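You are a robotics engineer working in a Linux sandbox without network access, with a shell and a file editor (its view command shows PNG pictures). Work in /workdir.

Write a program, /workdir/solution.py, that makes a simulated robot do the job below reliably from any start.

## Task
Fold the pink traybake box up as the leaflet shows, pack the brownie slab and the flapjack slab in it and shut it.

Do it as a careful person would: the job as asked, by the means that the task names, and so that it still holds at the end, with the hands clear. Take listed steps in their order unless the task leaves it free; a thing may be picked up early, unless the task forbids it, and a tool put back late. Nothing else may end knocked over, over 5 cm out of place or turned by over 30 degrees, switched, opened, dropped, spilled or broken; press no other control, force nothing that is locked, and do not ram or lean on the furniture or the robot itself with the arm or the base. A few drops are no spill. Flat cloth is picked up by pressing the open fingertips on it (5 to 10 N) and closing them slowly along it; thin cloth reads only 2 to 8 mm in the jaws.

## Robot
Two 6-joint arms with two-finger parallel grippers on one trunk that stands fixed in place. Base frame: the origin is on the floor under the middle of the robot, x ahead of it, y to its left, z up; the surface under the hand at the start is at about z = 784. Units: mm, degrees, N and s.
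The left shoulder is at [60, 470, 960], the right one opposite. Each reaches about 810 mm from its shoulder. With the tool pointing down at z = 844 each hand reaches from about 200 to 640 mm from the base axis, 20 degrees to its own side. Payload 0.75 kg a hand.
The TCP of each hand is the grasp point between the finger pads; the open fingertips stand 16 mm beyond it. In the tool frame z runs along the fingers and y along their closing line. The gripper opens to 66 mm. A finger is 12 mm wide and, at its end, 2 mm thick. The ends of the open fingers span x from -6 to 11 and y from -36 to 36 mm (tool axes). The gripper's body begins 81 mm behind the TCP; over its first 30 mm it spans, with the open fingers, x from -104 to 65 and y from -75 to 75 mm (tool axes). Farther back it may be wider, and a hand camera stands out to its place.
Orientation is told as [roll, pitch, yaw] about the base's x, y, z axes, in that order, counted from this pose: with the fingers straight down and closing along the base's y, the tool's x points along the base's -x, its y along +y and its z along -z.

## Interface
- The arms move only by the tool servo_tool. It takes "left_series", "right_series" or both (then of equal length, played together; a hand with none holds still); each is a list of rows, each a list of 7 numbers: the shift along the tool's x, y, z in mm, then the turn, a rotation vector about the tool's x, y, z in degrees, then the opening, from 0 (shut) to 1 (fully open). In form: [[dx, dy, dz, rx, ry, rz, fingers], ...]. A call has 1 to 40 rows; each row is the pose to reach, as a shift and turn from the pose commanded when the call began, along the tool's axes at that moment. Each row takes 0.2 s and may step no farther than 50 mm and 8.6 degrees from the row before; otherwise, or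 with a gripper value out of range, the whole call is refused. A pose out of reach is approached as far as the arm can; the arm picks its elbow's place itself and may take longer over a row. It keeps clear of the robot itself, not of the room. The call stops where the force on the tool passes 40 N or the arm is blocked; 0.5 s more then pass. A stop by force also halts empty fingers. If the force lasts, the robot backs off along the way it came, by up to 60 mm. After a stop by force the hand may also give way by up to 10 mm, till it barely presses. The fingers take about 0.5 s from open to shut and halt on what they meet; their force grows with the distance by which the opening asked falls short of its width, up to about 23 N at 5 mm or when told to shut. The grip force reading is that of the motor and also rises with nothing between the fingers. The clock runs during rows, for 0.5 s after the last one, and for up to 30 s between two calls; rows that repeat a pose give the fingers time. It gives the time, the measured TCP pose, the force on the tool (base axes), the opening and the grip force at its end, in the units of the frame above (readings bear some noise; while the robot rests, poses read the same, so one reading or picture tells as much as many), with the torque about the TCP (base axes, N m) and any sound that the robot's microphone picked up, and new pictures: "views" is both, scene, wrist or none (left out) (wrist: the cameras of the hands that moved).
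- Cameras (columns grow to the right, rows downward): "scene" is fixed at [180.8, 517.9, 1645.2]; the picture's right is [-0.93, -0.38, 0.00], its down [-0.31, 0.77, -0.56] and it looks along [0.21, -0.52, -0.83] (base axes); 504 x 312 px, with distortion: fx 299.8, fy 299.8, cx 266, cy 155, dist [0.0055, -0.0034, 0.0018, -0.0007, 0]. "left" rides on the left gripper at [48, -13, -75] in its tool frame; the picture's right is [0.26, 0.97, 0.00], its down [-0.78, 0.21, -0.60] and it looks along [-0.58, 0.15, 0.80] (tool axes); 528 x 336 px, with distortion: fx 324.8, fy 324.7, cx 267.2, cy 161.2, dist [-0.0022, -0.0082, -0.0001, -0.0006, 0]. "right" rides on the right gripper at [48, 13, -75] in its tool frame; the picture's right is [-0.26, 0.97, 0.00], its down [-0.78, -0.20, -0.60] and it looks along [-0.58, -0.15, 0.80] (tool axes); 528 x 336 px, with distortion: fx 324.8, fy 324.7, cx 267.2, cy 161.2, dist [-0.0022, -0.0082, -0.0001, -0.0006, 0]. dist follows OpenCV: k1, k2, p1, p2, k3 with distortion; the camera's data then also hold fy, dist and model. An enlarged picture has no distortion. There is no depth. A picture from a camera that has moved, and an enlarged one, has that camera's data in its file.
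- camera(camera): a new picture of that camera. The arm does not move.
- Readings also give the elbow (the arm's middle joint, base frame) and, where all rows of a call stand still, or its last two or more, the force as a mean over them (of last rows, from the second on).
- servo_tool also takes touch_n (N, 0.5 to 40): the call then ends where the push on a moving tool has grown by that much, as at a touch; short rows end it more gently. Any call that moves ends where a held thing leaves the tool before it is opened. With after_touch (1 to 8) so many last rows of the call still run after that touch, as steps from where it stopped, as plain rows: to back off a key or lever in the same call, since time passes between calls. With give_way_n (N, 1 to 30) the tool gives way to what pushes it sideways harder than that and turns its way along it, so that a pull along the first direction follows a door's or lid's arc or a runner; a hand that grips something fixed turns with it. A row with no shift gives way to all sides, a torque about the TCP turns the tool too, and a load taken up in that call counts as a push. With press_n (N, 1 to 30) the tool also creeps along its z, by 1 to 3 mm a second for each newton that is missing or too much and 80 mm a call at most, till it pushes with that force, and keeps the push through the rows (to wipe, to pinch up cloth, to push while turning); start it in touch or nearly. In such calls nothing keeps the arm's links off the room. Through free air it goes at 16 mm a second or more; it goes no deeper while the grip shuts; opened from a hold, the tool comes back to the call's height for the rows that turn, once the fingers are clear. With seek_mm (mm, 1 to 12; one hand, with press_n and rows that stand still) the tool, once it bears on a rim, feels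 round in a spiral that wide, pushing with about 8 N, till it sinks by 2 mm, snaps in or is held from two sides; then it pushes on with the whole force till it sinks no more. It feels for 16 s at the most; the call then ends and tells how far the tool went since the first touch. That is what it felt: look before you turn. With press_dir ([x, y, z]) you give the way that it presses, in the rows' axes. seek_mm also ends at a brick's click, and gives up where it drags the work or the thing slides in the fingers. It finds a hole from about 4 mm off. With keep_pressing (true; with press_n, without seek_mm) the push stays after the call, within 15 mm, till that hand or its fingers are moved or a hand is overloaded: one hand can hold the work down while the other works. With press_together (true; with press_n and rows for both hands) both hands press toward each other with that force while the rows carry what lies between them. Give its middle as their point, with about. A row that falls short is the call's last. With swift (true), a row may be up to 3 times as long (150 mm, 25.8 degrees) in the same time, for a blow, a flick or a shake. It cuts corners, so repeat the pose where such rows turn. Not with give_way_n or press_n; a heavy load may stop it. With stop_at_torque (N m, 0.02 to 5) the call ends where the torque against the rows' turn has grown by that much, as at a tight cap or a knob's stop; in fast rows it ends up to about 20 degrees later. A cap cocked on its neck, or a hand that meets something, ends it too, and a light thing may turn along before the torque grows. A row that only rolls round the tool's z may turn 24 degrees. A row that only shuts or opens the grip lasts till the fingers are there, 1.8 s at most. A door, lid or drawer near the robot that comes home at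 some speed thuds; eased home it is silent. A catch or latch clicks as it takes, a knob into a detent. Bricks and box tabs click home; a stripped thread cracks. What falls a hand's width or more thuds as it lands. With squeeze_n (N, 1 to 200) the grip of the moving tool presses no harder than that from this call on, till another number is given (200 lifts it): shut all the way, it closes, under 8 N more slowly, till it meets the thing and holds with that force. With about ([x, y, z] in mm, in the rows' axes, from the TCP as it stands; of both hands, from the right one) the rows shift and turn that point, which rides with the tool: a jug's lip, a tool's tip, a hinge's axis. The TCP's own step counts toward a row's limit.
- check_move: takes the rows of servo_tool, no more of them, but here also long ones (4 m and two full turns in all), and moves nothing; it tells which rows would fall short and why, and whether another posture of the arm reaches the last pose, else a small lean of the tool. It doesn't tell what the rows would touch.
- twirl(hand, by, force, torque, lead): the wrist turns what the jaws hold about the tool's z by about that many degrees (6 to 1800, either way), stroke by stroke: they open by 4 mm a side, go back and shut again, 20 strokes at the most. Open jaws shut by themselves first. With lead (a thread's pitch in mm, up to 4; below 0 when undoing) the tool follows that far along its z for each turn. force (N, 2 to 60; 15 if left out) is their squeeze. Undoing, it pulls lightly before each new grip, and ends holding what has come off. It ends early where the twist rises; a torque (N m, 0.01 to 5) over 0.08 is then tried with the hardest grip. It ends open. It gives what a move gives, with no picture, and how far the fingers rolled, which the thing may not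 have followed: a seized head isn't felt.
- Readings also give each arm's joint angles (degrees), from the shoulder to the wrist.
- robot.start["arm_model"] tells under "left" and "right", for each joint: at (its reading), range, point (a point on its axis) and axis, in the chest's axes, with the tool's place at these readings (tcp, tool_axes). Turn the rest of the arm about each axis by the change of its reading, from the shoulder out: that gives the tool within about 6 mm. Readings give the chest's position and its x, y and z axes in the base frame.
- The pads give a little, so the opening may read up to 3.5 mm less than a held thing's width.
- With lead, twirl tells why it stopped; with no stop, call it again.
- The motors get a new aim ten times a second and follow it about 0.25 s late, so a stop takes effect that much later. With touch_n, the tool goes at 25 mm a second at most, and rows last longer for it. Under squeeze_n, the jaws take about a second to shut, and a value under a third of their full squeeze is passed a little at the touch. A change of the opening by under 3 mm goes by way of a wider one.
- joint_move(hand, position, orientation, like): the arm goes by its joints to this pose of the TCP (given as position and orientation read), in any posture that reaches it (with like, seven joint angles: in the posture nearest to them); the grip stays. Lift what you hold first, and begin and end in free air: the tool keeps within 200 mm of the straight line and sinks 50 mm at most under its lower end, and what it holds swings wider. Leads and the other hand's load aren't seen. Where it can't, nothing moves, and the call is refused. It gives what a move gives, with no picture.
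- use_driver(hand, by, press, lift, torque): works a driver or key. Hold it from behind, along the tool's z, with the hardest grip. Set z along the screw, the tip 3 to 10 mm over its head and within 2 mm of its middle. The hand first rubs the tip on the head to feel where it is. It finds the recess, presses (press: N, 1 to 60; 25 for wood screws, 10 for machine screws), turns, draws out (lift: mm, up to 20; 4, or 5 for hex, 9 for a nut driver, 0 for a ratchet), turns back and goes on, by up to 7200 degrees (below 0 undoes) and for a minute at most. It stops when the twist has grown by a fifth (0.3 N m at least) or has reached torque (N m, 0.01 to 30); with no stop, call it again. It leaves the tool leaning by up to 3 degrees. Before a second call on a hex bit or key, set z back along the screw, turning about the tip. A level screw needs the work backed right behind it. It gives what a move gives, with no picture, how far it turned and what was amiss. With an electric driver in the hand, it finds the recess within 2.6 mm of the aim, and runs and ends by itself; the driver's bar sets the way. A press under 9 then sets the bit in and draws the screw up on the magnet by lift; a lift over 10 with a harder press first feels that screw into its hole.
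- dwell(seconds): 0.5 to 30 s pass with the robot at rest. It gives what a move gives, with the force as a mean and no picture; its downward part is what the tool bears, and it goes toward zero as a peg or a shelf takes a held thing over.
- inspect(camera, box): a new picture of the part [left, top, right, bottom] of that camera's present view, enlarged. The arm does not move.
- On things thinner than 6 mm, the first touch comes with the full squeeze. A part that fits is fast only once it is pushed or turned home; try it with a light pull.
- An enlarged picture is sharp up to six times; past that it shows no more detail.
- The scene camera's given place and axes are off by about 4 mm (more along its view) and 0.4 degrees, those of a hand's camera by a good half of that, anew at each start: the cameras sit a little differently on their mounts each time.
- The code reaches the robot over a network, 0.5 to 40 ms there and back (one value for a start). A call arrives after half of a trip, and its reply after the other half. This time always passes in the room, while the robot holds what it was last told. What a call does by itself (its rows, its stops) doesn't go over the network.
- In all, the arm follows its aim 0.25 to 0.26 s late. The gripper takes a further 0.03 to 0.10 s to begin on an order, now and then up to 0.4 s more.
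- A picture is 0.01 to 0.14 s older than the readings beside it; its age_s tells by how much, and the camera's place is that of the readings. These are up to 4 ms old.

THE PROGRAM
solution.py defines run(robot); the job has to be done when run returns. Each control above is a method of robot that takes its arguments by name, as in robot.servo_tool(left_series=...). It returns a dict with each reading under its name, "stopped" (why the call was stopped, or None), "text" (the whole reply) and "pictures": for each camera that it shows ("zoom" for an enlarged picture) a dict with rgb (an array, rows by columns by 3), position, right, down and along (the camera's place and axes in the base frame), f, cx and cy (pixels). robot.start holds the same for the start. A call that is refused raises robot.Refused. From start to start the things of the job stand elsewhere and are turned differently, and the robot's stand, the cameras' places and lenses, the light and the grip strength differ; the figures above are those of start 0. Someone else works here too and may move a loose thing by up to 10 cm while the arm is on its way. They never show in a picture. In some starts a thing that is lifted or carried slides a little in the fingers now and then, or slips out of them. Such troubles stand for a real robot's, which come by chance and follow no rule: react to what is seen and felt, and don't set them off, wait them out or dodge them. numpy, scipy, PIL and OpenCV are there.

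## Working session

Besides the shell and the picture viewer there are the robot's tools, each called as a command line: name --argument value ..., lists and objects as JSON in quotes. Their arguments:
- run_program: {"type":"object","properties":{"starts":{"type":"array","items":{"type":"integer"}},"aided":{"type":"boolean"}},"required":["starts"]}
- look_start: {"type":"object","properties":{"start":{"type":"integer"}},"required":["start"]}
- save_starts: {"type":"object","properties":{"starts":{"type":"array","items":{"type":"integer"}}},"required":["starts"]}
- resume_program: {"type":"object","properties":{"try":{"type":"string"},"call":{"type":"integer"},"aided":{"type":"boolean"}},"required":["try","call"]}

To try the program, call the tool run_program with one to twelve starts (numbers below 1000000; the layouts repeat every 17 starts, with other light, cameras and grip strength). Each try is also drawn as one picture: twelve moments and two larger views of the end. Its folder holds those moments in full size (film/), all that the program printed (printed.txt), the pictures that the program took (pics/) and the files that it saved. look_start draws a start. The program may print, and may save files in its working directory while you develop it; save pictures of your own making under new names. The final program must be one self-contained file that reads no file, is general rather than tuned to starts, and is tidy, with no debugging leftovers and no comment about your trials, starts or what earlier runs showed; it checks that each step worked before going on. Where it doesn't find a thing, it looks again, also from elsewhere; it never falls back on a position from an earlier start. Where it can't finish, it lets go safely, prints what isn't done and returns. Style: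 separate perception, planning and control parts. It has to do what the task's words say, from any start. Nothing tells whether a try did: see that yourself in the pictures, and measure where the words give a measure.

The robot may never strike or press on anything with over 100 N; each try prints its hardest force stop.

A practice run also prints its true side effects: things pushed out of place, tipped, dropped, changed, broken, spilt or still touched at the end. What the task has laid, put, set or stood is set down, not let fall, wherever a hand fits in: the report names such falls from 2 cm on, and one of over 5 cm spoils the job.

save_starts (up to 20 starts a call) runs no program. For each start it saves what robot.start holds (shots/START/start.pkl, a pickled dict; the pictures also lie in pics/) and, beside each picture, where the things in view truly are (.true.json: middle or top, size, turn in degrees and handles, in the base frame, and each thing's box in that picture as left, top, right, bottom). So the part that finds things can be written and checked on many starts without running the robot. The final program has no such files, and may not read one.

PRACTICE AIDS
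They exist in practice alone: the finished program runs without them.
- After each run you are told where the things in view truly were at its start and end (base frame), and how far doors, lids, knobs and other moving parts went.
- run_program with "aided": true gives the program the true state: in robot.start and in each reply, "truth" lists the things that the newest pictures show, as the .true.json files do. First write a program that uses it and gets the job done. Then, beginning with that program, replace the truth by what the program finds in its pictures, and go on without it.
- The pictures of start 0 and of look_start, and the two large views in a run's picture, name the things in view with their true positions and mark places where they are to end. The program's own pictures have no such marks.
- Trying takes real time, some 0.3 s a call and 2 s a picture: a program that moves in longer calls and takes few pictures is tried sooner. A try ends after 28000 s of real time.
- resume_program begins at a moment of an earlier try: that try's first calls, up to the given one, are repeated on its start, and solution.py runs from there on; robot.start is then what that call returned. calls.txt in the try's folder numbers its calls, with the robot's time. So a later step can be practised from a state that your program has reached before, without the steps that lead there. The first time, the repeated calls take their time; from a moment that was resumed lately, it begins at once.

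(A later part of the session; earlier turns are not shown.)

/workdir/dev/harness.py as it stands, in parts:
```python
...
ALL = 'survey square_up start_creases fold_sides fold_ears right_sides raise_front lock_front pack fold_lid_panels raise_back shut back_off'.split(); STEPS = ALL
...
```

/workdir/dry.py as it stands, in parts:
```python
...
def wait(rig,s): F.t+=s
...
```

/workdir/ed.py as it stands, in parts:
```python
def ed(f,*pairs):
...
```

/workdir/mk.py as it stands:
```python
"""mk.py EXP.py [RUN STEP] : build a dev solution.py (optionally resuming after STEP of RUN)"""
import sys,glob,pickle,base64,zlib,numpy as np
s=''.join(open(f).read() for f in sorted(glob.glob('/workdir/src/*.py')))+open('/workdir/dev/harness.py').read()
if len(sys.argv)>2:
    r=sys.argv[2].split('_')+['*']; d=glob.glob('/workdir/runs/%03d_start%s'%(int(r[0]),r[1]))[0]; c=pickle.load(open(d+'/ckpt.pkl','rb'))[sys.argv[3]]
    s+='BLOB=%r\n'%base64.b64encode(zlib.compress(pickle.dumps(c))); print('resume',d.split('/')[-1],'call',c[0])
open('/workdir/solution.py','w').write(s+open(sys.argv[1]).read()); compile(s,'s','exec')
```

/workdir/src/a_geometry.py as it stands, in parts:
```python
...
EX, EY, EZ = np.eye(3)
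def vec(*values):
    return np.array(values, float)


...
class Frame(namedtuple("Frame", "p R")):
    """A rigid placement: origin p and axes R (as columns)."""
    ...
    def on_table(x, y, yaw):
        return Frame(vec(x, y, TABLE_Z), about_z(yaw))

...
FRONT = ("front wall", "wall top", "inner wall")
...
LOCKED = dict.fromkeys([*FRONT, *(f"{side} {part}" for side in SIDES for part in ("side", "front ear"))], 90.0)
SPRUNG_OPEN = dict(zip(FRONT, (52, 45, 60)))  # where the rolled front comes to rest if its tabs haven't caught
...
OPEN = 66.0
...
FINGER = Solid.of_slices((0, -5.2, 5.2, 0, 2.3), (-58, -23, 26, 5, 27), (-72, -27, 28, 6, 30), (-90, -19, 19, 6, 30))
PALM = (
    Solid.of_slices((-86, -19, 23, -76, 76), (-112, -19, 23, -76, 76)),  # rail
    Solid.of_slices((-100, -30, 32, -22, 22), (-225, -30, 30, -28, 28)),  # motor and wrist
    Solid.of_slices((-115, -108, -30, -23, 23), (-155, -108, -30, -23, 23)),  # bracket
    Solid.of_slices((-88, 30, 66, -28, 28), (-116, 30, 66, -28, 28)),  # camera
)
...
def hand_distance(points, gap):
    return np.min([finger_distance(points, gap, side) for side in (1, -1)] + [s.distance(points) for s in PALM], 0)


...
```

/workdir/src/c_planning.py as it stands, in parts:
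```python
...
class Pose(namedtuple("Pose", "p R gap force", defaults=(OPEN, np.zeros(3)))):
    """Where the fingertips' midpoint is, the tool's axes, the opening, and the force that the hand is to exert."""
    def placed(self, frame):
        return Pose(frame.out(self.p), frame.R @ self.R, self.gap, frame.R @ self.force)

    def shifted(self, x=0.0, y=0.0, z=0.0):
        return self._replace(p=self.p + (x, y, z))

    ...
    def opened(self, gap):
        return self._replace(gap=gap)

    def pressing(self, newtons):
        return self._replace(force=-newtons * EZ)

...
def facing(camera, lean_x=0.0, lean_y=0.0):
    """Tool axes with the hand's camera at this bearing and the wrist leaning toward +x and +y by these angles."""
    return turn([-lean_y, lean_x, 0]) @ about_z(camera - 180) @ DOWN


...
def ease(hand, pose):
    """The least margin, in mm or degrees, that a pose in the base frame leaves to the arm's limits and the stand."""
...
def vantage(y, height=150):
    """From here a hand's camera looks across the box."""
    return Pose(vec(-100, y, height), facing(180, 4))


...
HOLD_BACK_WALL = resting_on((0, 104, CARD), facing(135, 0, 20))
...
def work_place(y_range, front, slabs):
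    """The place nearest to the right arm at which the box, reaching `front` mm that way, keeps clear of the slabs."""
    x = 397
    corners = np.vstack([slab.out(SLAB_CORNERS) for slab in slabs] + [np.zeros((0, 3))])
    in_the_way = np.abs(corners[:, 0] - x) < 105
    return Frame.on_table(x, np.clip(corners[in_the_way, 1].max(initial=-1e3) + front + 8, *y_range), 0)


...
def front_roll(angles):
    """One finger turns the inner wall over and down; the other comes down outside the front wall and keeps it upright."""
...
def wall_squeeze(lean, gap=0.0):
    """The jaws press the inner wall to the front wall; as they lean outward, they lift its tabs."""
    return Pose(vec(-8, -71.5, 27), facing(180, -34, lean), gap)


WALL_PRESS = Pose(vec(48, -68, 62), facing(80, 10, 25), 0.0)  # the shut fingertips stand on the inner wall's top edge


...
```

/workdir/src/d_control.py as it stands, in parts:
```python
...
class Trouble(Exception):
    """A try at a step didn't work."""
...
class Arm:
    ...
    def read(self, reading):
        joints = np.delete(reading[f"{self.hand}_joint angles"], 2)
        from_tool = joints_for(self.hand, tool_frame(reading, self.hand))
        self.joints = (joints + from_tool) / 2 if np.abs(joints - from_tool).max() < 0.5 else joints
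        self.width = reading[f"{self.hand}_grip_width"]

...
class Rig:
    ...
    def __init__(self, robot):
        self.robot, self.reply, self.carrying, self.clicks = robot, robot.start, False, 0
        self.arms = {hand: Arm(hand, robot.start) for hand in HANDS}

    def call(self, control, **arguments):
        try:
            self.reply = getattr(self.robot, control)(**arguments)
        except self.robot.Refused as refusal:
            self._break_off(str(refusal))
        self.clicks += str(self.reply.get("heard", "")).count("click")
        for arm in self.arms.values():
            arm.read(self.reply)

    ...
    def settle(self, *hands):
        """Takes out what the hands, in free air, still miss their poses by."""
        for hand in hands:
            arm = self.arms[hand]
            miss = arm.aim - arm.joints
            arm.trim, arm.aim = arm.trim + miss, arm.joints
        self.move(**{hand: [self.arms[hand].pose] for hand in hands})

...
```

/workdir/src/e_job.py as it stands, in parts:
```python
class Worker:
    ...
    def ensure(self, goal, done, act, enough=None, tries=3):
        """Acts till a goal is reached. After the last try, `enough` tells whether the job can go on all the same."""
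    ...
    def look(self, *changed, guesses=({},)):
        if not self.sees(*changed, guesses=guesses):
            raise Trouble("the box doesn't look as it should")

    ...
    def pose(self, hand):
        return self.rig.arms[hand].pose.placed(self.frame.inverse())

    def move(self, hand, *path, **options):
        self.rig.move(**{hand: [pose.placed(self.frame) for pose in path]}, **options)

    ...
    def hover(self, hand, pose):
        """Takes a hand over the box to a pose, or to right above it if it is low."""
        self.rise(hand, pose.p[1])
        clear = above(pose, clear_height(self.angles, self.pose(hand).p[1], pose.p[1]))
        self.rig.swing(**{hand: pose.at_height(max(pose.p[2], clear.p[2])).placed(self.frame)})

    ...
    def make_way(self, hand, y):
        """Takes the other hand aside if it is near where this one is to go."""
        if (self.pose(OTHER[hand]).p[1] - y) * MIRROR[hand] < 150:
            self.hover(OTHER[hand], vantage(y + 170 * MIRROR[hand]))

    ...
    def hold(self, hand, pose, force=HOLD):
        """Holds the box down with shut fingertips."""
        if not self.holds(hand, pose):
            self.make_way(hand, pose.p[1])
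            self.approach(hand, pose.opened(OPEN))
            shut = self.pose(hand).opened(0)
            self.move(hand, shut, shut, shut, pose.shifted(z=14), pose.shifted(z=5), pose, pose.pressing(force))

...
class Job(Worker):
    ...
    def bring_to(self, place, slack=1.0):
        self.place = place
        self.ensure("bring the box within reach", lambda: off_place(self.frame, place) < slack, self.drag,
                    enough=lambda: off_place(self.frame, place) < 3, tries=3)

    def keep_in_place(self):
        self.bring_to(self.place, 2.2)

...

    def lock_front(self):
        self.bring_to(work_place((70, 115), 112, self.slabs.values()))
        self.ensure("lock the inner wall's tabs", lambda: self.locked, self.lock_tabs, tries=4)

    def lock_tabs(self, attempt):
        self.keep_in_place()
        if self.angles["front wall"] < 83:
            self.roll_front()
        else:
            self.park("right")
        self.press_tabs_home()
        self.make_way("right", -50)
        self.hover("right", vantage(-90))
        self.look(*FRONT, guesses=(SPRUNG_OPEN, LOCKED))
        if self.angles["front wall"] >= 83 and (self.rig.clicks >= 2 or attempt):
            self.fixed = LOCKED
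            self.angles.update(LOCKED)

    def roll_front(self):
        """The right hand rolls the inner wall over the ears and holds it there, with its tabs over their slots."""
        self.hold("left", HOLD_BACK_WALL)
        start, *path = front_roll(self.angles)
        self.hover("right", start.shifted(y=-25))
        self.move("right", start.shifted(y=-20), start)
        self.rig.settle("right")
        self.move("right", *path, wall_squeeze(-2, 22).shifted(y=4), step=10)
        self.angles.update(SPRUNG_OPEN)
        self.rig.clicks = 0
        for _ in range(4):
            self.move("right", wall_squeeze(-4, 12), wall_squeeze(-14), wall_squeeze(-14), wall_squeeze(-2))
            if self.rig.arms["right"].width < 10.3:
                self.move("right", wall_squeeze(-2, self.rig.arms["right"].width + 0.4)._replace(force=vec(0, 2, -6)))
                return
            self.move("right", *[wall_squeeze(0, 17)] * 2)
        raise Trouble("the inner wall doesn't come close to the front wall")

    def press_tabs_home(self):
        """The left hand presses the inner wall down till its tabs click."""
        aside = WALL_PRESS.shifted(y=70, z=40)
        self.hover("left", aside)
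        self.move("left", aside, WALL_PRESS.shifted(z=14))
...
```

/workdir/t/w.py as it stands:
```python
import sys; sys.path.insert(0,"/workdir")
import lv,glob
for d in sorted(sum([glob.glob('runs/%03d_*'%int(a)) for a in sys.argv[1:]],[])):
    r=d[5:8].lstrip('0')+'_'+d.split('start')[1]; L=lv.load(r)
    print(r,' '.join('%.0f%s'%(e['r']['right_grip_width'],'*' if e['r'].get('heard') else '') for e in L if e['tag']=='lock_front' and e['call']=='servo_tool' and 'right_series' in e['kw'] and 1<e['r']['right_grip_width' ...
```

```bash
cd /workdir && for d in runs/061_* runs/060_*; do echo "--- $d"; sed -n '/== lock_front/,/== pack/p' $d/out.txt | grep -v -E "drag|==|STOP.*row 2[89]" | cut -c1-130; done 2>/dev/null; python3 t/w.py 61 65; sed -n 340,390p keep/r61/e_job.py
```

```text
--- runs/061_start68
  STOP 346 lock_front/lock_tabs/roll_front ['stopped in row 3 (right hand): the held thing left the tool; the commanded pose is no
  348 roll_fro r [ -4 -68  33] err [ 4  1 13] w17
  349 roll_fro r [ -5 -68  33] err [ 3  4 13] w16
  SOUND 353 click, click
  357 look_at_ FR=90 WT=81(+9~4) IW=98(-8~4) NFE=90(-8~2)
  365 look_at_ FR=90 WT=95(-5~4) IW=84(+6~4)
--- runs/061_start69
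  STOP 348 lock_front/lock_tabs/roll_front ['stopped in row 27 (right hand): the held thing left the tool; the commanded pose is n
  SOUND 353 click, click
  357 look_at_ FR=90 WT=83(+7~4) IW=96(-6~4) NFE=90(-6~4) FFE=90(-3~4)
  365 look_at_ FR=90 WT=95(-5~3) IW=85(+5~3)
--- runs/061_start71
  STOP 332 lock_front/lock_tabs/roll_front ['stopped in row 3 (right hand): the held thing left the tool; the commanded pose is no
  SOUND 339 click, click
  343 look_at_ FR=90 WT=83(+7~4) IW=96(-6~4) NFE=90(-7~4) FFE=90(-6~1)
  351 look_at_ FR=90 WT=95(-5~4) IW=84(+6~4)
--- runs/061_start73
  STOP 347 lock_front/lock_tabs/roll_front ['stopped in row 26 (right hand): the held thing left the tool; the commanded pose is n
  STOP 349 lock_front/lock_tabs/roll_front ['stopped in row 3 (right hand): the held thing left the tool; the commanded pose is no
  STOP 351 lock_front/lock_tabs/roll_front ['stopped in row 3 (right hand): the held thing left the tool; the commanded pose is no
  357 roll_fro r [-17 -74   5] err [ -9  -1 -15] w10
  361 look_at_ FR=52 WT=36(+54~3) IW=70(+20~4)
  365 look_at_ WT=36(+13~4) IW=70(-13~4)
  378 roll_fro r [-18 -72   5] err [-10   0 -15] w9
  382 look_at_ (401 80 0.2) FR=52(+43~1)
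  389 look_at_ FR=47(+40~1)
--- runs/061_start74
--- runs/061_start76
  STOP 342 lock_front/lock_tabs/roll_front ['stopped in row 24 (right hand): the held thing left the tool; the commanded pose is n
  STOP 344 lock_front/lock_tabs/roll_front ['stopped in row 3 (right hand): the held thing left the tool; the commanded pose is no
  346 roll_fro r [ -7 -67  33] err [ 1  2 13] w18
  347 roll_fro r [ -7 -68  33] err [ 1  4 13] w18
  355 look_at_ FR=52 WT=56(+34~4) IW=47(+43~4)
  359 look_at_ WT=56(-7~2) IW=47(+8~2)
  STOP 366 lock_front/lock_tabs/roll_front ['stopped in row 3 (right hand): the held thing left the tool; the commanded pose is no
  SOUND 373 click, click
  373 roll_fro r [-13 -76   5] err [ -5  -3 -15] w10
  377 look_at_ (396 70 0.5) FR=90 WT=82(+8~4) IW=98(-8~4) NFE=90(-10~4)
  385 look_at_ FR=90 WT=94(-4~4) IW=85(+5~4)
--- runs/061_start77
  STOP 340 lock_front/lock_tabs/roll_front ['stopped in row 27 (right hand): the held thing left the tool; the commanded pose is n
  STOP 342 lock_front/lock_tabs/roll_front ['stopped in row 3 (right hand): the held thing left the tool; the commanded pose is no
  SOUND 346 click, click
  350 look_at_ FR=90 WT=79(+11~4) IW=100(-10~4) NS=89 NFE=90(-7~4) FFE=90(-4~4)
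  358 look_at_ ERR[1.1 3.  0. ] FR=90 WT=95(-5~4) IW=85(+5~4)
--- runs/061_start79
  STOP 340 lock_front/lock_tabs/roll_front ['stopped in row 27 (right hand): the held thing left the tool; the commanded pose is n
  STOP 343 lock_front/lock_tabs/roll_front ['stopped in row 2 (right hand): the held thing left the tool; the commanded pose is no
  353 look_at_ FR=90 WT=75(+15~4) IW=104(-14~4) NS=89 NFE=90(-8~4) FFE=90(-4~4)
  SOUND 357 click, click
  361 look_at_ ERR[0.5 2.6 0. ] FR=90 WT=94(-4~4) IW=85(+5~4)
--- runs/061_start80
  340 roll_fro r [ -3 -68  35] err [ 5  1 15] w17
  341 roll_fro r [ -3 -68  35] err [ 5  4 15] w16
  342 roll_fro r [ -3 -68  33] err [ 5  4 13] w18
  SOUND 345 click, click
  349 look_at_ FR=90 WT=80(+10~3) IW=99(-9~3) NS=90 NFE=90 FFE=90(-3~4)
  356 look_at_ FR=90 WT=94(-4~3) IW=85(+5~3)
--- runs/061_start81
  STOP 335 lock_front/lock_tabs/roll_front ['stopped in row 3 (right hand): the held thing left the tool; the commanded pose is no
  346 look_at_ FR=52 WT=54(+36~4) IW=55(+35~4)
  350 look_at_ WT=54(-10~6) IW=55(+10~7)
  STOP 357 lock_front/lock_tabs/roll_front ['stopped in row 3 (right hand): the held thing left the tool; the commanded pose is no
  SOUND 361 click, click
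  365 look_at_ FR=90 WT=84(+6~4) IW=95(-5~4) NFE=90(-6~4)
  373 look_at_ FR=90 WT=94(-4~4) IW=85(+5~4)
--- runs/061_start82
  351 roll_fro r [ -5 -67  32] err [ 3  2 12] w18
  352 roll_fro r [ -5 -68  32] err [ 3  5 12] w17
  360 look_at_ FR=52 WT=53(+37~4) IW=57(+33~4)
  363 look_at_ WT=53(-5~5) IW=57(+5~5)
  STOP 371 lock_front/lock_tabs/roll_front ['stopped in row 4 (right hand): the held thing left the tool; the commanded pose is no
  SOUND 377 click, click
  381 look_at_ FR=90 WT=81(+9~4) IW=98(-8~4) NFE=90(-6~4)
  389 look_at_ ERR[-0.   2.8  0.2] FR=90 WT=93(-3~4) IW=86(+4~4)
--- runs/061_start83
  STOP 331 lock_front/lock_tabs/roll_front ['stopped in row 3 (right hand): the held thing left the tool; the commanded pose is no
  SOUND 338 click, click
  342 look_at_ FR=90 WT=81(+9~4) IW=98(-8~4) NFE=90
  350 look_at_ FR=90 WT=92 IW=87(+3~4)
--- runs/060_start43
61_68 16 17 9 9*
61_69 16 9*
61_71 15 16 9 9*
61_73 9 9 9 10 9 9 9 9
61_74 
61_76 18 21 16 18 15 16 12 10*
61_77 13 10*
61_79 9 10 9 10
61_80 16 18 9 9*
61_81 17 20 14 16 14 9*
61_82 17 19 14 14 13 13 9 9*
61_83 18 20 9 9*
65_100 8
65_101 15 11 8
65_102 12 9
65_103 12 8*
65_104 14 9
65_105 12 8
65_106 12 8
65_107 13 9
65_108 10
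65_109 12 8
65_110 15 10 8
65_111 8
        self.bring_to(work_place((70, 115), 112, self.slabs.values()))
        self.ensure("lock the inner wall's tabs", lambda: self.locked, self.lock_tabs, tries=4)

    def lock_tabs(self, attempt):
        self.keep_in_place()
        self.hold("left", HOLD_BACK_WALL)
        if self.angles["front wall"] < 83:
            self.roll_front()
        if self.angles["front wall"] >= 83:
            self.press_tabs_home()
        if self.angles["front wall"] >= 83 and (self.rig.clicks >= 2 or attempt):
            self.fixed = LOCKED
            self.angles.update(LOCKED)

    def roll_front(self):
        """Rolls the inner wall over the ears and starts its tabs in their slots, so that the front wall stays up."""
        start, *path = front_roll(self.angles)
        self.hover("right", start.shifted(y=-25))
        self.move("right", start.shifted(y=-20), start)
        self.rig.settle("right")
        self.move("right", *path, step=10)
        self.angles.update(zip(FRONT, SPRUNG_OPEN))
        self.rig.clicks = 0
        self.move("right", wall_squeeze(0, 22).shifted(z=5))
        for _ in range(2):
            if self.rig.clicks < 2:
                self.move("right", *[wall_squeeze(-5, 15)] * 2)
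                self.move("right", *[wall_squeeze(-5)] * 3)
                self.move("right", *[wall_squeeze(lean).pressing(22) for lean in (-5, -2, 1, 4, 7)])
        self.move("right", wall_squeeze(4, 16).pressing(8), *[wall_squeeze(0).opened(OPEN)] * 3)
        self.rise("right")
        self.look_at_front()

    def press_tabs_home(self):
        self.hover("right", WALL_PRESS)
        self.move("right", WALL_PRESS.shifted(z=5), WALL_PRESS, *[WALL_PRESS.pressing(n) for n in (7, 14, 18, 21, 23, 25)])
        self.rig.wait(2)
        self.move("right", WALL_PRESS.shifted(z=12), WALL_PRESS.shifted(y=-45, z=60).opened(OPEN))
        self.look_at_front()

    def look_at_front(self):
        self.angles.update(dict.fromkeys(FRONT, 90.0))
        if not self.sees("front wall") or self.angles["front wall"] < 83:
            self.angles.update(zip(FRONT, SPRUNG_OPEN))
            self.hover("right", vantage(-90))
            self.look(*FRONT)

    # ---- packing ----

    def pack(self):
        for name, farthest in zip(SLABS, (115, 85)):
```

```bash
cd /workdir && cat ar.py | head -20; python3 ar.py 65_104 344 360; python3 ar.py 65_104 376 382; python3 ar.py 65_101 350 364;  python3 ar.py 65_107 340 353; python3 ar.py 61_79 352 359
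```

```text
"""ar.py RUN FROM TO : arm log"""
import sys,lv,numpy as np
np.set_printoptions(precision=1,suppress=True,linewidth=200)
L=lv.load(sys.argv[1])
def f(v): return '('+' '.join('%.0f'%x for x in v)+')'
for e in L:
    if int(sys.argv[2])<=e['n']<=int(sys.argv[3]) and e['call'] not in('camera','inspect'):
        r=e['r']; o=' '.join('%s p%s e%s F%s'%(h[0],f(a['p']),f(a['e']),f(a['F'])) for h,a in e.get('arms',{}).items())
        hs=[h for h in('left','right') if h+'_series' in e['kw']]
        print(e['n'],'t%.0f'%r['clock'],e['at'].split('/')[-1],e['call'][:5] if not hs else '',o,*['w%.1f/%.0f g%.1f f%s'%(r[h+'_grip_width'],66*e['kw'][h+'_series'][-1][6],r[h+'_finger_force'],f(r[h+'_force'])) for h in hs],e['kw'].get('squeeze_n',''),(r['stopped'] or '')[:60])
344 t684 roll_front   w26.0/22 g1.7 f(-3 -7 1)  stopped in row 28 (right hand): the held thing left the tool
345 t684 roll_front  r p(-2 -66 35) e(6 1 8) F(0 0 0) w0.0/0 g17.5 f(2 -1 20) w20.2/22 g4.9 f(3 6 10)  
346 t687 roll_front  r p(-4 -70 33) e(4 2 6) F(0 0 0) w13.9/0 g19.5 f(1 2 8)  
347 t688 roll_front  r p(-8 -68 26) e(-0 3 -1) F(0 0 0) w17.6/17 g1.5 f(1 4 -0)  
348 t690 roll_front  r p(-8 -72 24) e(0 -1 -3) F(0 0 0) w8.6/0 g20.4 f(-2 -4 4)  
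349 t692 roll_front  r p(-8 -72 23) e(-0 -0 -4) F(0 2 -6) w10.6/9 g7.5 f(-1 -5 6)  
350 t694 rise  l p(-1 105 101) e(-1 1 -4) F(0 0 0) w0.0/0 g16.9 f(-3 2 -2)  
351 t695 hover joint   
352 t697 hover   w0.0/0 g17.0 f(-4 2 -1)  
353 t698 hover  l p(46 2 106) e(-2 0 1) F(0 0 0) w0.0/0 g17.4 f(-3 3 -1)  
354 t700 press_tabs_home  l p(47 -69 77) e(-1 -1 1) F(0 0 0) w0.0/0 g17.7 f(-6 5 -1)  
355 t701 settle  l p(49 -68 77) e(1 -0 1) F(0 0 0) w0.0/0 g17.3 f(-5 4 -1)  
356 t704 press_tabs_home  l p(48 -67 62) e(-0 1 0) F(0 0 -25) w0.0/0 g17.8 f(0 -0 23)  
357 t708 press_tabs_home  l p(38 -45 12) e(-10 19 -50) F(0 0 -25) w0.0/0 g17.1 f(-2 2 -1)  
358 t711 press_tabs_home  l p(46 -72 65) e(-2 -0 3) F(0 0 -25) w0.0/0 g17.4 f(-1 -0 24)  
359 t713 press_tabs_home  r p(-7 -73 22) e(1 -1 -5) F(0 0 0) w65.8/66 g0.0 f(1 3 -1)  
360 t715 press_tabs_home dwell   
376 t745 press_tabs_home  l p(46 -68 78) e(-2 -0 2) F(0 0 0) w0.0/0 g15.1 f(-5 4 -0)  
377 t746 settle  l p(49 -68 75) e(1 -0 -1) F(0 0 0) w0.0/0 g15.4 f(-6 4 -1)  
378 t749 press_tabs_home  l p(49 -67 62) e(1 1 -0) F(0 0 -25) w0.0/0 g15.3 f(0 -3 24)  
379 t753 press_tabs_home  l p(39 -45 9) e(-9 19 -53) F(0 0 -25) w0.0/0 g14.8 f(7 -6 -2)  
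380 t756 press_tabs_home  l p(48 -73 64) e(0 -1 2) F(0 0 -25) w0.0/0 g15.1 f(1 -2 26)  
381 t758 press_tabs_home  r p(-75 -506 219) e(0 -1 -1) F(0 0 0) w65.8/66 g0.1 f(1 0 -0)  
382 t760 press_tabs_home dwell   
350 t696 roll_front  r p(-2 -69 34) e(6 2 7) F(0 0 0) w15.2/0 g14.7 f(1 -0 4)  
351 t698 roll_front  r p(-6 -68 29) e(2 3 2) F(0 0 0) w18.2/17 g2.4 f(2 6 3)  
352 t700 roll_front  r p(-5 -71 29) e(3 0 2) F(0 0 0) w10.7/0 g19.4 f(-0 -1 3)  
353 t702 roll_front  r p(-8 -73 23) e(-0 -1 -4) F(0 0 0) w17.1/17 g0.0 f(0 -0 -1)  
354 t704 roll_front  r p(-9 -75 23) e(-1 -3 -4) F(0 0 0) w8.5/0 g21.0 f(-2 -5 -1)  
355 t705 roll_front  r p(-9 -74 21) e(-1 -3 -6) F(-0 2 -6) w10.1/9 g1.9 f(-1 -4 4)  
356 t708 rise  l p(-1 104 101) e(-1 0 -4) F(0 0 0) w0.0/0 g16.2 f(2 -1 -2)  
357 t708 hover joint   
358 t710 hover   w0.0/0 g16.6 f(-6 3 -0)  
359 t711 hover  l p(48 2 105) e(-0 0 -1) F(0 0 0) w0.0/0 g16.5 f(-2 2 -2)  
360 t713 press_tabs_home  l p(46 -69 76) e(-2 -1 0) F(0 0 0) w0.0/0 g16.4 f(0 -1 -0)  
361 t714 settle  l p(51 -67 77) e(3 1 1) F(0 0 0) w0.0/0 g16.1 f(4 -4 1)  
362 t717 press_tabs_home  l p(50 -66 60) e(2 2 -2) F(0 0 -25) w0.0/0 g16.1 f(2 -1 21)  
363 t718 press_tabs_home  r p(-8 -73 24) e(0 -1 -3) F(0 0 0) w65.8/66 g0.1 f(0 2 -0)  
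364 t721 press_tabs_home dwell   
340 t678 roll_front  r p(-4 -70 31) e(4 2 4) F(0 0 0) w13.3/0 g18.5 f(-1 2 9)  
341 t679 roll_front  r p(-8 -70 25) e(-0 2 -2) F(0 0 0) w17.9/17 g1.2 f(3 5 0)  
342 t681 roll_front  r p(-7 -73 24) e(1 -2 -3) F(0 0 0) w8.6/0 g20.4 f(-2 -3 4)  
343 t683 roll_front  r p(-11 -72 20) e(-3 -0 -7) F(-0 2 -6) w12.5/9 g12.9 f(-2 -1 7)  
344 t686 rise  l p(-1 105 102) e(-1 1 -3) F(0 0 0) w0.0/0 g17.5 f(-0 -0 -0)  
345 t686 hover joint   
346 t688 hover   w0.0/0 g17.7 f(-6 3 0)  
347 t689 hover  l p(48 3 105) e(0 1 -1) F(0 0 0) w0.0/0 g17.0 f(-0 1 -1)  
348 t691 press_tabs_home  l p(47 -69 78) e(-1 -1 2) F(0 0 0) w0.0/0 g17.6 f(-1 2 0)  
349 t692 settle  l p(49 -68 73) e(1 0 -3) F(0 0 0) w0.0/0 g17.3 f(1 -2 -0)  
350 t695 press_tabs_home  l p(49 -66 61) e(1 2 -1) F(0 0 -25) w0.0/0 g17.4 f(3 -3 25)  
351 t699 press_tabs_home  l p(37 -46 12) e(-11 18 -50) F(0 0 -25) w0.0/0 g17.7 f(-3 3 -2)  
352 t702 press_tabs_home  l p(49 -71 64) e(1 1 2) F(0 0 -25) w0.0/0 g17.4 f(1 0 28)  
353 t704 press_tabs_home  r p(-9 -72 22) e(-1 -0 -5) F(0 0 0) w65.9/66 g0.1 f(0 3 -1)  
354 t685 hover joint   
355 t687 hover   w0.0/0 g22.5 f(6 6 -1)  
356 t689 hover  r p(-1 -61 101) e(-1 0 -1) F(0 0 0) w0.0/0 g22.6 f(0 -1 -1)  
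357 t692 press_tabs_home  r p(-1 -61 61) e(-1 0 -2) F(0 0 -25) w0.0/0 g22.7 f(0 1 27)  
358 t694 press_tabs_home dwell   
359 t697 press_tabs_home  r p(0 -105 121) e(0 1 -1) F(0 0 0) w66.1/66 g0.0 f(2 1 -1)  
```

```bash
cd /workdir && cat ed.py && cat dev/x2.py
cat > t/e1.py <<'E'
import sys; sys.path.insert(0,"/workdir")
from ed import ed
ed('c','''WALL_PRESS = Pose(vec(48, -68, 62), facing(80, 10, 25), 0.0)  # the shut fingertips stand on the inner wall's top edge
''','''EDGE_PRESS = Pose(vec(50, -70, 63), facing(80, 12, 25), 0.0)  # the shut fingertips stand on the inner wall's top edge
TOP_PRESS = Pose(vec(0, -61, 62.5), facing(180, -6, -55), 0.0)  # the back of a finger lies across the wall top
''')
ed('d','''self.robot, self.reply, self.carrying, self.clicks = robot, robot.start, False, 0''','''self.robot, self.reply, self.carrying, self.clicked = robot, robot.start, False, False''',
'''self.clicks += str(self.reply.get("heard", "")).count("click")''','''self.clicked |= "click" in str(self.reply.get("heard", ""))''')
s=open('src/e_job.py').read()
a=s.index('    def lock_front(self):'); b=s.index('    # ---- packing ----')
s=s[:a]+'''    def lock_front(self):
        self.bring_to(work_place((70, 115), 112, self.slabs.values()))
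        self.ensure("lock the inner wall's tabs", lambda: self.locked, self.lock_tabs, tries=5)

    def front_stands(self):
        return self.angles["front wall"] > 83

    def lock_tabs(self, _):
        self.keep_in_place()
        self.rig.clicked &= self.front_stands()
        if not self.rig.clicked:
            self.roll_front()
            self.close_wall()
            self.start_tabs()
            self.look_at_front()
        if self.front_stands():
            self.press_tabs_home()
            self.look_at_front()
        if self.front_stands() and self.rig.clicked:
            self.fixed = LOCKED

    def roll_front(self):
        """The right hand rolls the inner wall over the ears, and ends astride the front wall."""
        self.hold("left", HOLD_BACK_WALL)
        astride = wall_squeeze(-2, 22).shifted(y=4)
        if self.front_stands():
            self.hover("right", wall_squeeze(-2, 34))
            self.move("right", wall_squeeze(-2, 34), astride, step=15)
        else:
            start, *path = front_roll(self.angles)
            self.hover("right", start.shifted(y=-25))
            self.move("right", start.shifted(y=-20), start)
            self.rig.settle("right")
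            self.move("right", *path, astride, step=10)
        self.angles.update(SPRUNG_OPEN)

    def close_wall(self):
        """The jaws rock the inner wall till its tabs have slid over the base to their slots."""
        for _ in range(5):
            self.move("right", wall_squeeze(-4, 12), wall_squeeze(-14), wall_squeeze(-14), wall_squeeze(-2))
            if self.rig.arms["right"].width < 10.3:
                return
            self.move("right", *[wall_squeeze(0, 17)] * 2)
        raise Trouble("the inner wall doesn't come close to the front wall")

    def start_tabs(self):
        """The jaws pry the tabs down into their slots; if these don't click, the left hand helps."""
        for helped in HELPED:
            if not self.rig.clicked:
                self.move("right", *[wall_squeeze(-5, 14).shifted(y=2)] * 2)
                self.move("right", *[wall_squeeze(-5)] * 3)
                if helped:
                    self.press_edge()
                self.move("right", *[wall_squeeze(lean).pressing(22) for lean in (-5, -2, 1, 4, 7)])
                if helped:
                    self.move("left", EDGE_PRESS, EDGE_PRESS.shifted(z=12), EDGE_PRESS.shifted(y=70, z=40))
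        self.move("right", self.pose("right").opened(16).shifted(y=3).pressing(8), *[wall_squeeze(0, OPEN)] * 3)

    def press_edge(self):
        aside = EDGE_PRESS.shifted(y=70, z=40)
        self.hover("left", aside)
        self.move("left", aside, EDGE_PRESS.shifted(z=14))
        self.rig.settle("left")
        self.move("left", EDGE_PRESS.shifted(z=6), *[EDGE_PRESS.pressing(newtons) for newtons in (0, 7, 14, 18, 20)])

    def press_tabs_home(self):
        self.hold("left", HOLD_BACK_WALL)
        self.hover("right", TOP_PRESS)
        self.move("right", TOP_PRESS.shifted(z=5), *[TOP_PRESS.pressing(newtons) for newtons in (0, 7, 14, 18, 21, 23, 25)])
        self.rig.wait(2)
        self.move("right", TOP_PRESS.shifted(z=12), TOP_PRESS.shifted(y=-45, z=60).opened(OPEN))

    def look_at_front(self):
        self.make_way("right", -50)
        self.hover("right", vantage(-90))
        self.look(*FRONT, guesses=(SPRUNG_OPEN, LOCKED))
        if self.front_stands():
            self.angles.update(LOCKED)

'''+s[b:]
open('src/e_job.py','w').write(s)
E
python3 t/e1.py && cat dry.py | head -70
```

```text
def ed(f,*pairs):
    import glob
    p=glob.glob('/workdir/src/%s_*.py'%f)[0] if len(f)==1 else '/workdir/'+f
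    s=open(p).read()
    for a,b in zip(pairs[::2],pairs[1::2]):
        if isinstance(a,tuple):
            i=s.index(a[0]); j=s.index(a[1],i+1) if a[1] else len(s); s=s[:i]+b+s[j:]
        else:
            assert a in s,('missing',a); s=s.replace(a,b)
    open(p,'w').write(s)
STEPS=['lock_front']; VERBOSE=8
"""dry.py [x y yaw]: run the built solution.py on a fake robot, report clearances"""
import sys,pickle,numpy as np
G={'__name__':'sol'}; exec(compile(open('/workdir/solution.py').read(),'solution.py','exec'),G); globals().update({k:v for k,v in G.items() if k[0]!='_'})
G['DRY']=True; G['VERBOSE']=0
def surf(P):
    h=ConvexHull(P); E={tuple(sorted((s[i],s[j]))) for s in h.simplices for i,j in ((0,1),(1,2),(0,2))}
    return np.vstack([np.linspace(P[a],P[b],int(np.linalg.norm(P[a]-P[b])/12)+2) for a,b in E])
FS=surf(FINGER.points); PS=np.vstack([surf(s.points) for s in PALM])
def pts(p): return np.vstack([(FS+p.gap/2*EY)*(1,s,1) for s in (1,-1)]+[PS])@p.R.T+p.p
def fill(o):
    g=np.mgrid[o[:,0].min():o[:,0].max():10,o[:,1].min():o[:,1].max():10].reshape(2,-1).T
    return lifted(np.vstack([rim_points(o,4),[p for p in g if cv2.pointPolygonTest(o.astype('float32'),tuple(map(float,p)),False)>=0] or o]),1.4)
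PP={n:fill(p.outline) for n,p in PANELS.items()}
FR=[]
class Fake:
    Refused=RuntimeError
    def __init__(s): s.start=pickle.load(open('/workdir/shots/11/start.pkl','rb'))
    def attach(s,job): s.job=job
    def dwell(s,**k): return {}
F=Fake(); SEQ={}; F.t=0; F.mv=[]
_c=Arm.command
def command(a,pose,moving=True):
    SEQ.setdefault(a.hand,[]).append(pose); return _c(a,pose,moving)
Arm.command=command
def send(rig,commands,options):
    job=JOB[0]; n=len(next(iter(SEQ.values()),[])); W={}
    def note(k,v,lim):
        if v<lim: W[k]=min(W.get(k,1e9),v)
    fr=panel_frames(job.angles); names=[f.name for f in traceback.extract_stack()]
    mv=[]; f=sys._getframe()
    while f:
        if f.f_code.co_name in('act','pinch') and 'name' in f.f_locals and not mv: mv=[f.f_locals['name']]
        f=f.f_back
    if 'raise_front' in names or 'lock_tabs' in names or 'grip_wall' in names: mv=['front wall']
    if {'lift_lid','lower_lid','tuck_flap','press_lid'}&set(names) or ('raise_back' in names and 'stroke' in names): mv=mv+['back wall']
    if 'swing' in names or 'hold' in names: mv=[]
    for i in range(n):
        P={h:SEQ[h][i] if h in SEQ else rig.arms[h].pose for h in HANDS}
        P={h:p.opened(60) if p.gap==0 and 'pinch' in names and h=='left' else p for h,p in P.items()}
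        note('hands',hand_distance((pts(P['left'])-P['right'].p)@P['right'].R,P['right'].gap).min(),16)
        for h in SEQ:
            p=P[h]; X=pts(p); q=rig.arms[h].model.readings_for(p)
            note(h[0]+'.elbow',q[2],30); note(h[0]+'.q4',q[4],15); note(h[0]+'.q4max',124-q[4],4); note(h[0]+'.q3',172-abs(q[3]),40); note(h[0]+'.q5',172-abs(q[5]),12)
            note(h[0]+'.platform',np.maximum(X[:,0]-182,X[:,2]-833).min(),15); note(h[0]+'.palmz',X[-len(PS):,2].min()-784,20)
            note(h[0]+'.leaflet',(590+(X[:,2]-784)*.35-X[:,0]).min(),0)
            if 'drag' not in names or 'hold' in names or 'grip_wall' in names:
                for m in PANELS:
                    Q=fr[m].out(PP[m])
                    if any(hangs_on(m,c) for c in mv) or Q[:,2].max()<4: continue
                    note(h[0]+':'+short(m),hand_distance((job.frame.out(Q)-p.p)@p.R,p.gap).min()-1.4,3)
    F.t+=.2*len(next(iter(commands.values())))+.5; rig.reply={'clock':F.t}
    if W: print('  ',where(),' '.join('%s=%.0f'%kv for kv in W.items()))
    for h,c in commands.items():
        a=rig.arms[h]; a.commanded=Frame(*c[-1][:2]); a.joints=a.model.readings_for(a.pose)
        a.width=max(a.pose.gap,56 if 'pinch' in names and 'park' not in names else 46 if a.pose.gap==33 and h=='right' else 8 if job.locked and h=='right' and 15<a.pose.p[2]-784<40 else 0)
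    rig.clicks=2
    SEQ.clear()
Rig._send=send
def wait(rig,s): F.t+=s
Rig.wait=wait
def jump(rig,h,p):
    a=rig.arms[h]; a.joints=a.model.readings_for(p); a.restart(a.pose.gap,chain(h,a.joints).tool)
Rig.jump=jump
import json
N=int(sys.argv[1]); T={}
for c in ('scene','left','right'): T.update({t['name']:t for t in json.load(open('/workdir/shots/%d/pics/000_%s.true.json'%(N,c)))['things']})
SL={n:Frame.on_table(*T[n+' slab']['centre'][:2],T[n+' slab']['yaw']-90) if n+' slab' in T else Frame.on_table(330,-150,0) for n in SLABS}
def look(job,*ch,guesses=({},)):
    job.angles.update(guesses[-1])
    for c in ch[-1:]:
```

```bash
cd /workdir && sed -i "s/^    rig.clicks=2/    rig.clicked|='press_edge' in names/" dry.py && cat > dev/x3.py <<'E'
HELPED=(True,True,True); STEPS=ALL[:8]; VERBOSE=12
E
python3 mk.py dev/x3.py && python3 dry.py 3 2>&1 | sed -n '/== lock_front/,$p'
```

```text
== lock_front 0 t618
   lock_front/lock_tabs/close_wall r:NFE=-6
   lock_front/lock_tabs/start_tabs r:NFE=2
   lock_front/lock_tabs/start_tabs r:NFE=-2
   lock_front/lock_tabs/start_tabs r:NFE=-6 hands=1
   lock_front/lock_tabs/start_tabs hands=-4
   lock_front/lock_tabs/start_tabs r:NFE=-3
== end 0 t698
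```

```bash
cd /workdir && cat > t/hc.py <<'E'
import sys; sys.path.insert(0,"/workdir")
import numpy as np,glob
G={'__name__':'s'}; exec(''.join(open(f).read() for f in sorted(glob.glob('/workdir/src/*.py'))),G); globals().update(G)
def surf(P):
    h=ConvexHull(P); E={tuple(sorted((s[i],s[j]))) for s in h.simplices for i,j in ((0,1),(1,2),(0,2))}
    return np.vstack([np.linspace(P[a],P[b],int(np.linalg.norm(P[a]-P[b])/6)+2) for a,b in E])
FS=surf(FINGER.points); PS=np.vstack([surf(s.points) for s in PALM])
def pts(p): return np.vstack([(FS+p.gap/2*EY)*(1,s,1) for s in (1,-1)]+[PS])@p.R.T+p.p
out=[]
for x,cam,lx,ly in product((50,60),(60,70,80,90,100),(12,20,28),(25,33)):
    L=Pose(vec(x,-70,63),facing(cam,lx,ly),0.)
    c=min(hand_distance((pts(L.shifted(z=z))-r.p)@r.R,9).min() for z in (0,14) for r in [wall_squeeze(l).shifted(z=dz) for l in (-5,7) for dz in (0,-20)])
    e=min(ease('left',L.placed(Frame.on_table(397,y,0))) for y in (70,115))
    out.append((round(c),round(e),x,cam,lx,ly))
for o in sorted(out,reverse=True):
    if o[1]>5 and o[0]>10: print(o)
E
python3 t/hc.py | head -20
```

```text
(19, 6, 60, 60, 20, 33)
(16, 13, 50, 60, 20, 33)
(14, 27, 60, 60, 12, 33)
(12, 13, 50, 70, 20, 33)
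```

```bash
cd /workdir && cat > t/e1.py <<'E'
import sys; sys.path.insert(0,"/workdir")
from ed import ed
ed('c','Pose(vec(50, -70, 63), facing(80, 12, 25), 0.0)','Pose(vec(56, -71, 63), facing(60, 18, 32), 0.0)')
ed('e','''*[EDGE_PRESS.pressing(newtons) for newtons in (0, 7, 14, 18, 20)])''',
'''*[EDGE_PRESS._replace(force=t * vec(-3, -5, -20)) for t in (0, 0.3, 0.6, 0.85, 1)])''')
E
python3 t/e1.py; python3 mk.py dev/x3.py && python3 dry.py 3 2>&1 | sed -n '/== lock_front/,$p'
```

```text
== lock_front 0 t618
   lock_front/lock_tabs/close_wall r:NFE=-6
   lock_front/lock_tabs/start_tabs r:NFE=2
   lock_front/lock_tabs/start_tabs r:NFE=-2
   lock_tabs/start_tabs/press_edge l:FFE=2
   lock_front/lock_tabs/start_tabs r:NFE=-6
   lock_front/lock_tabs/start_tabs l:FFE=2
   lock_front/lock_tabs/start_tabs r:NFE=-3
== end 0 t700
```

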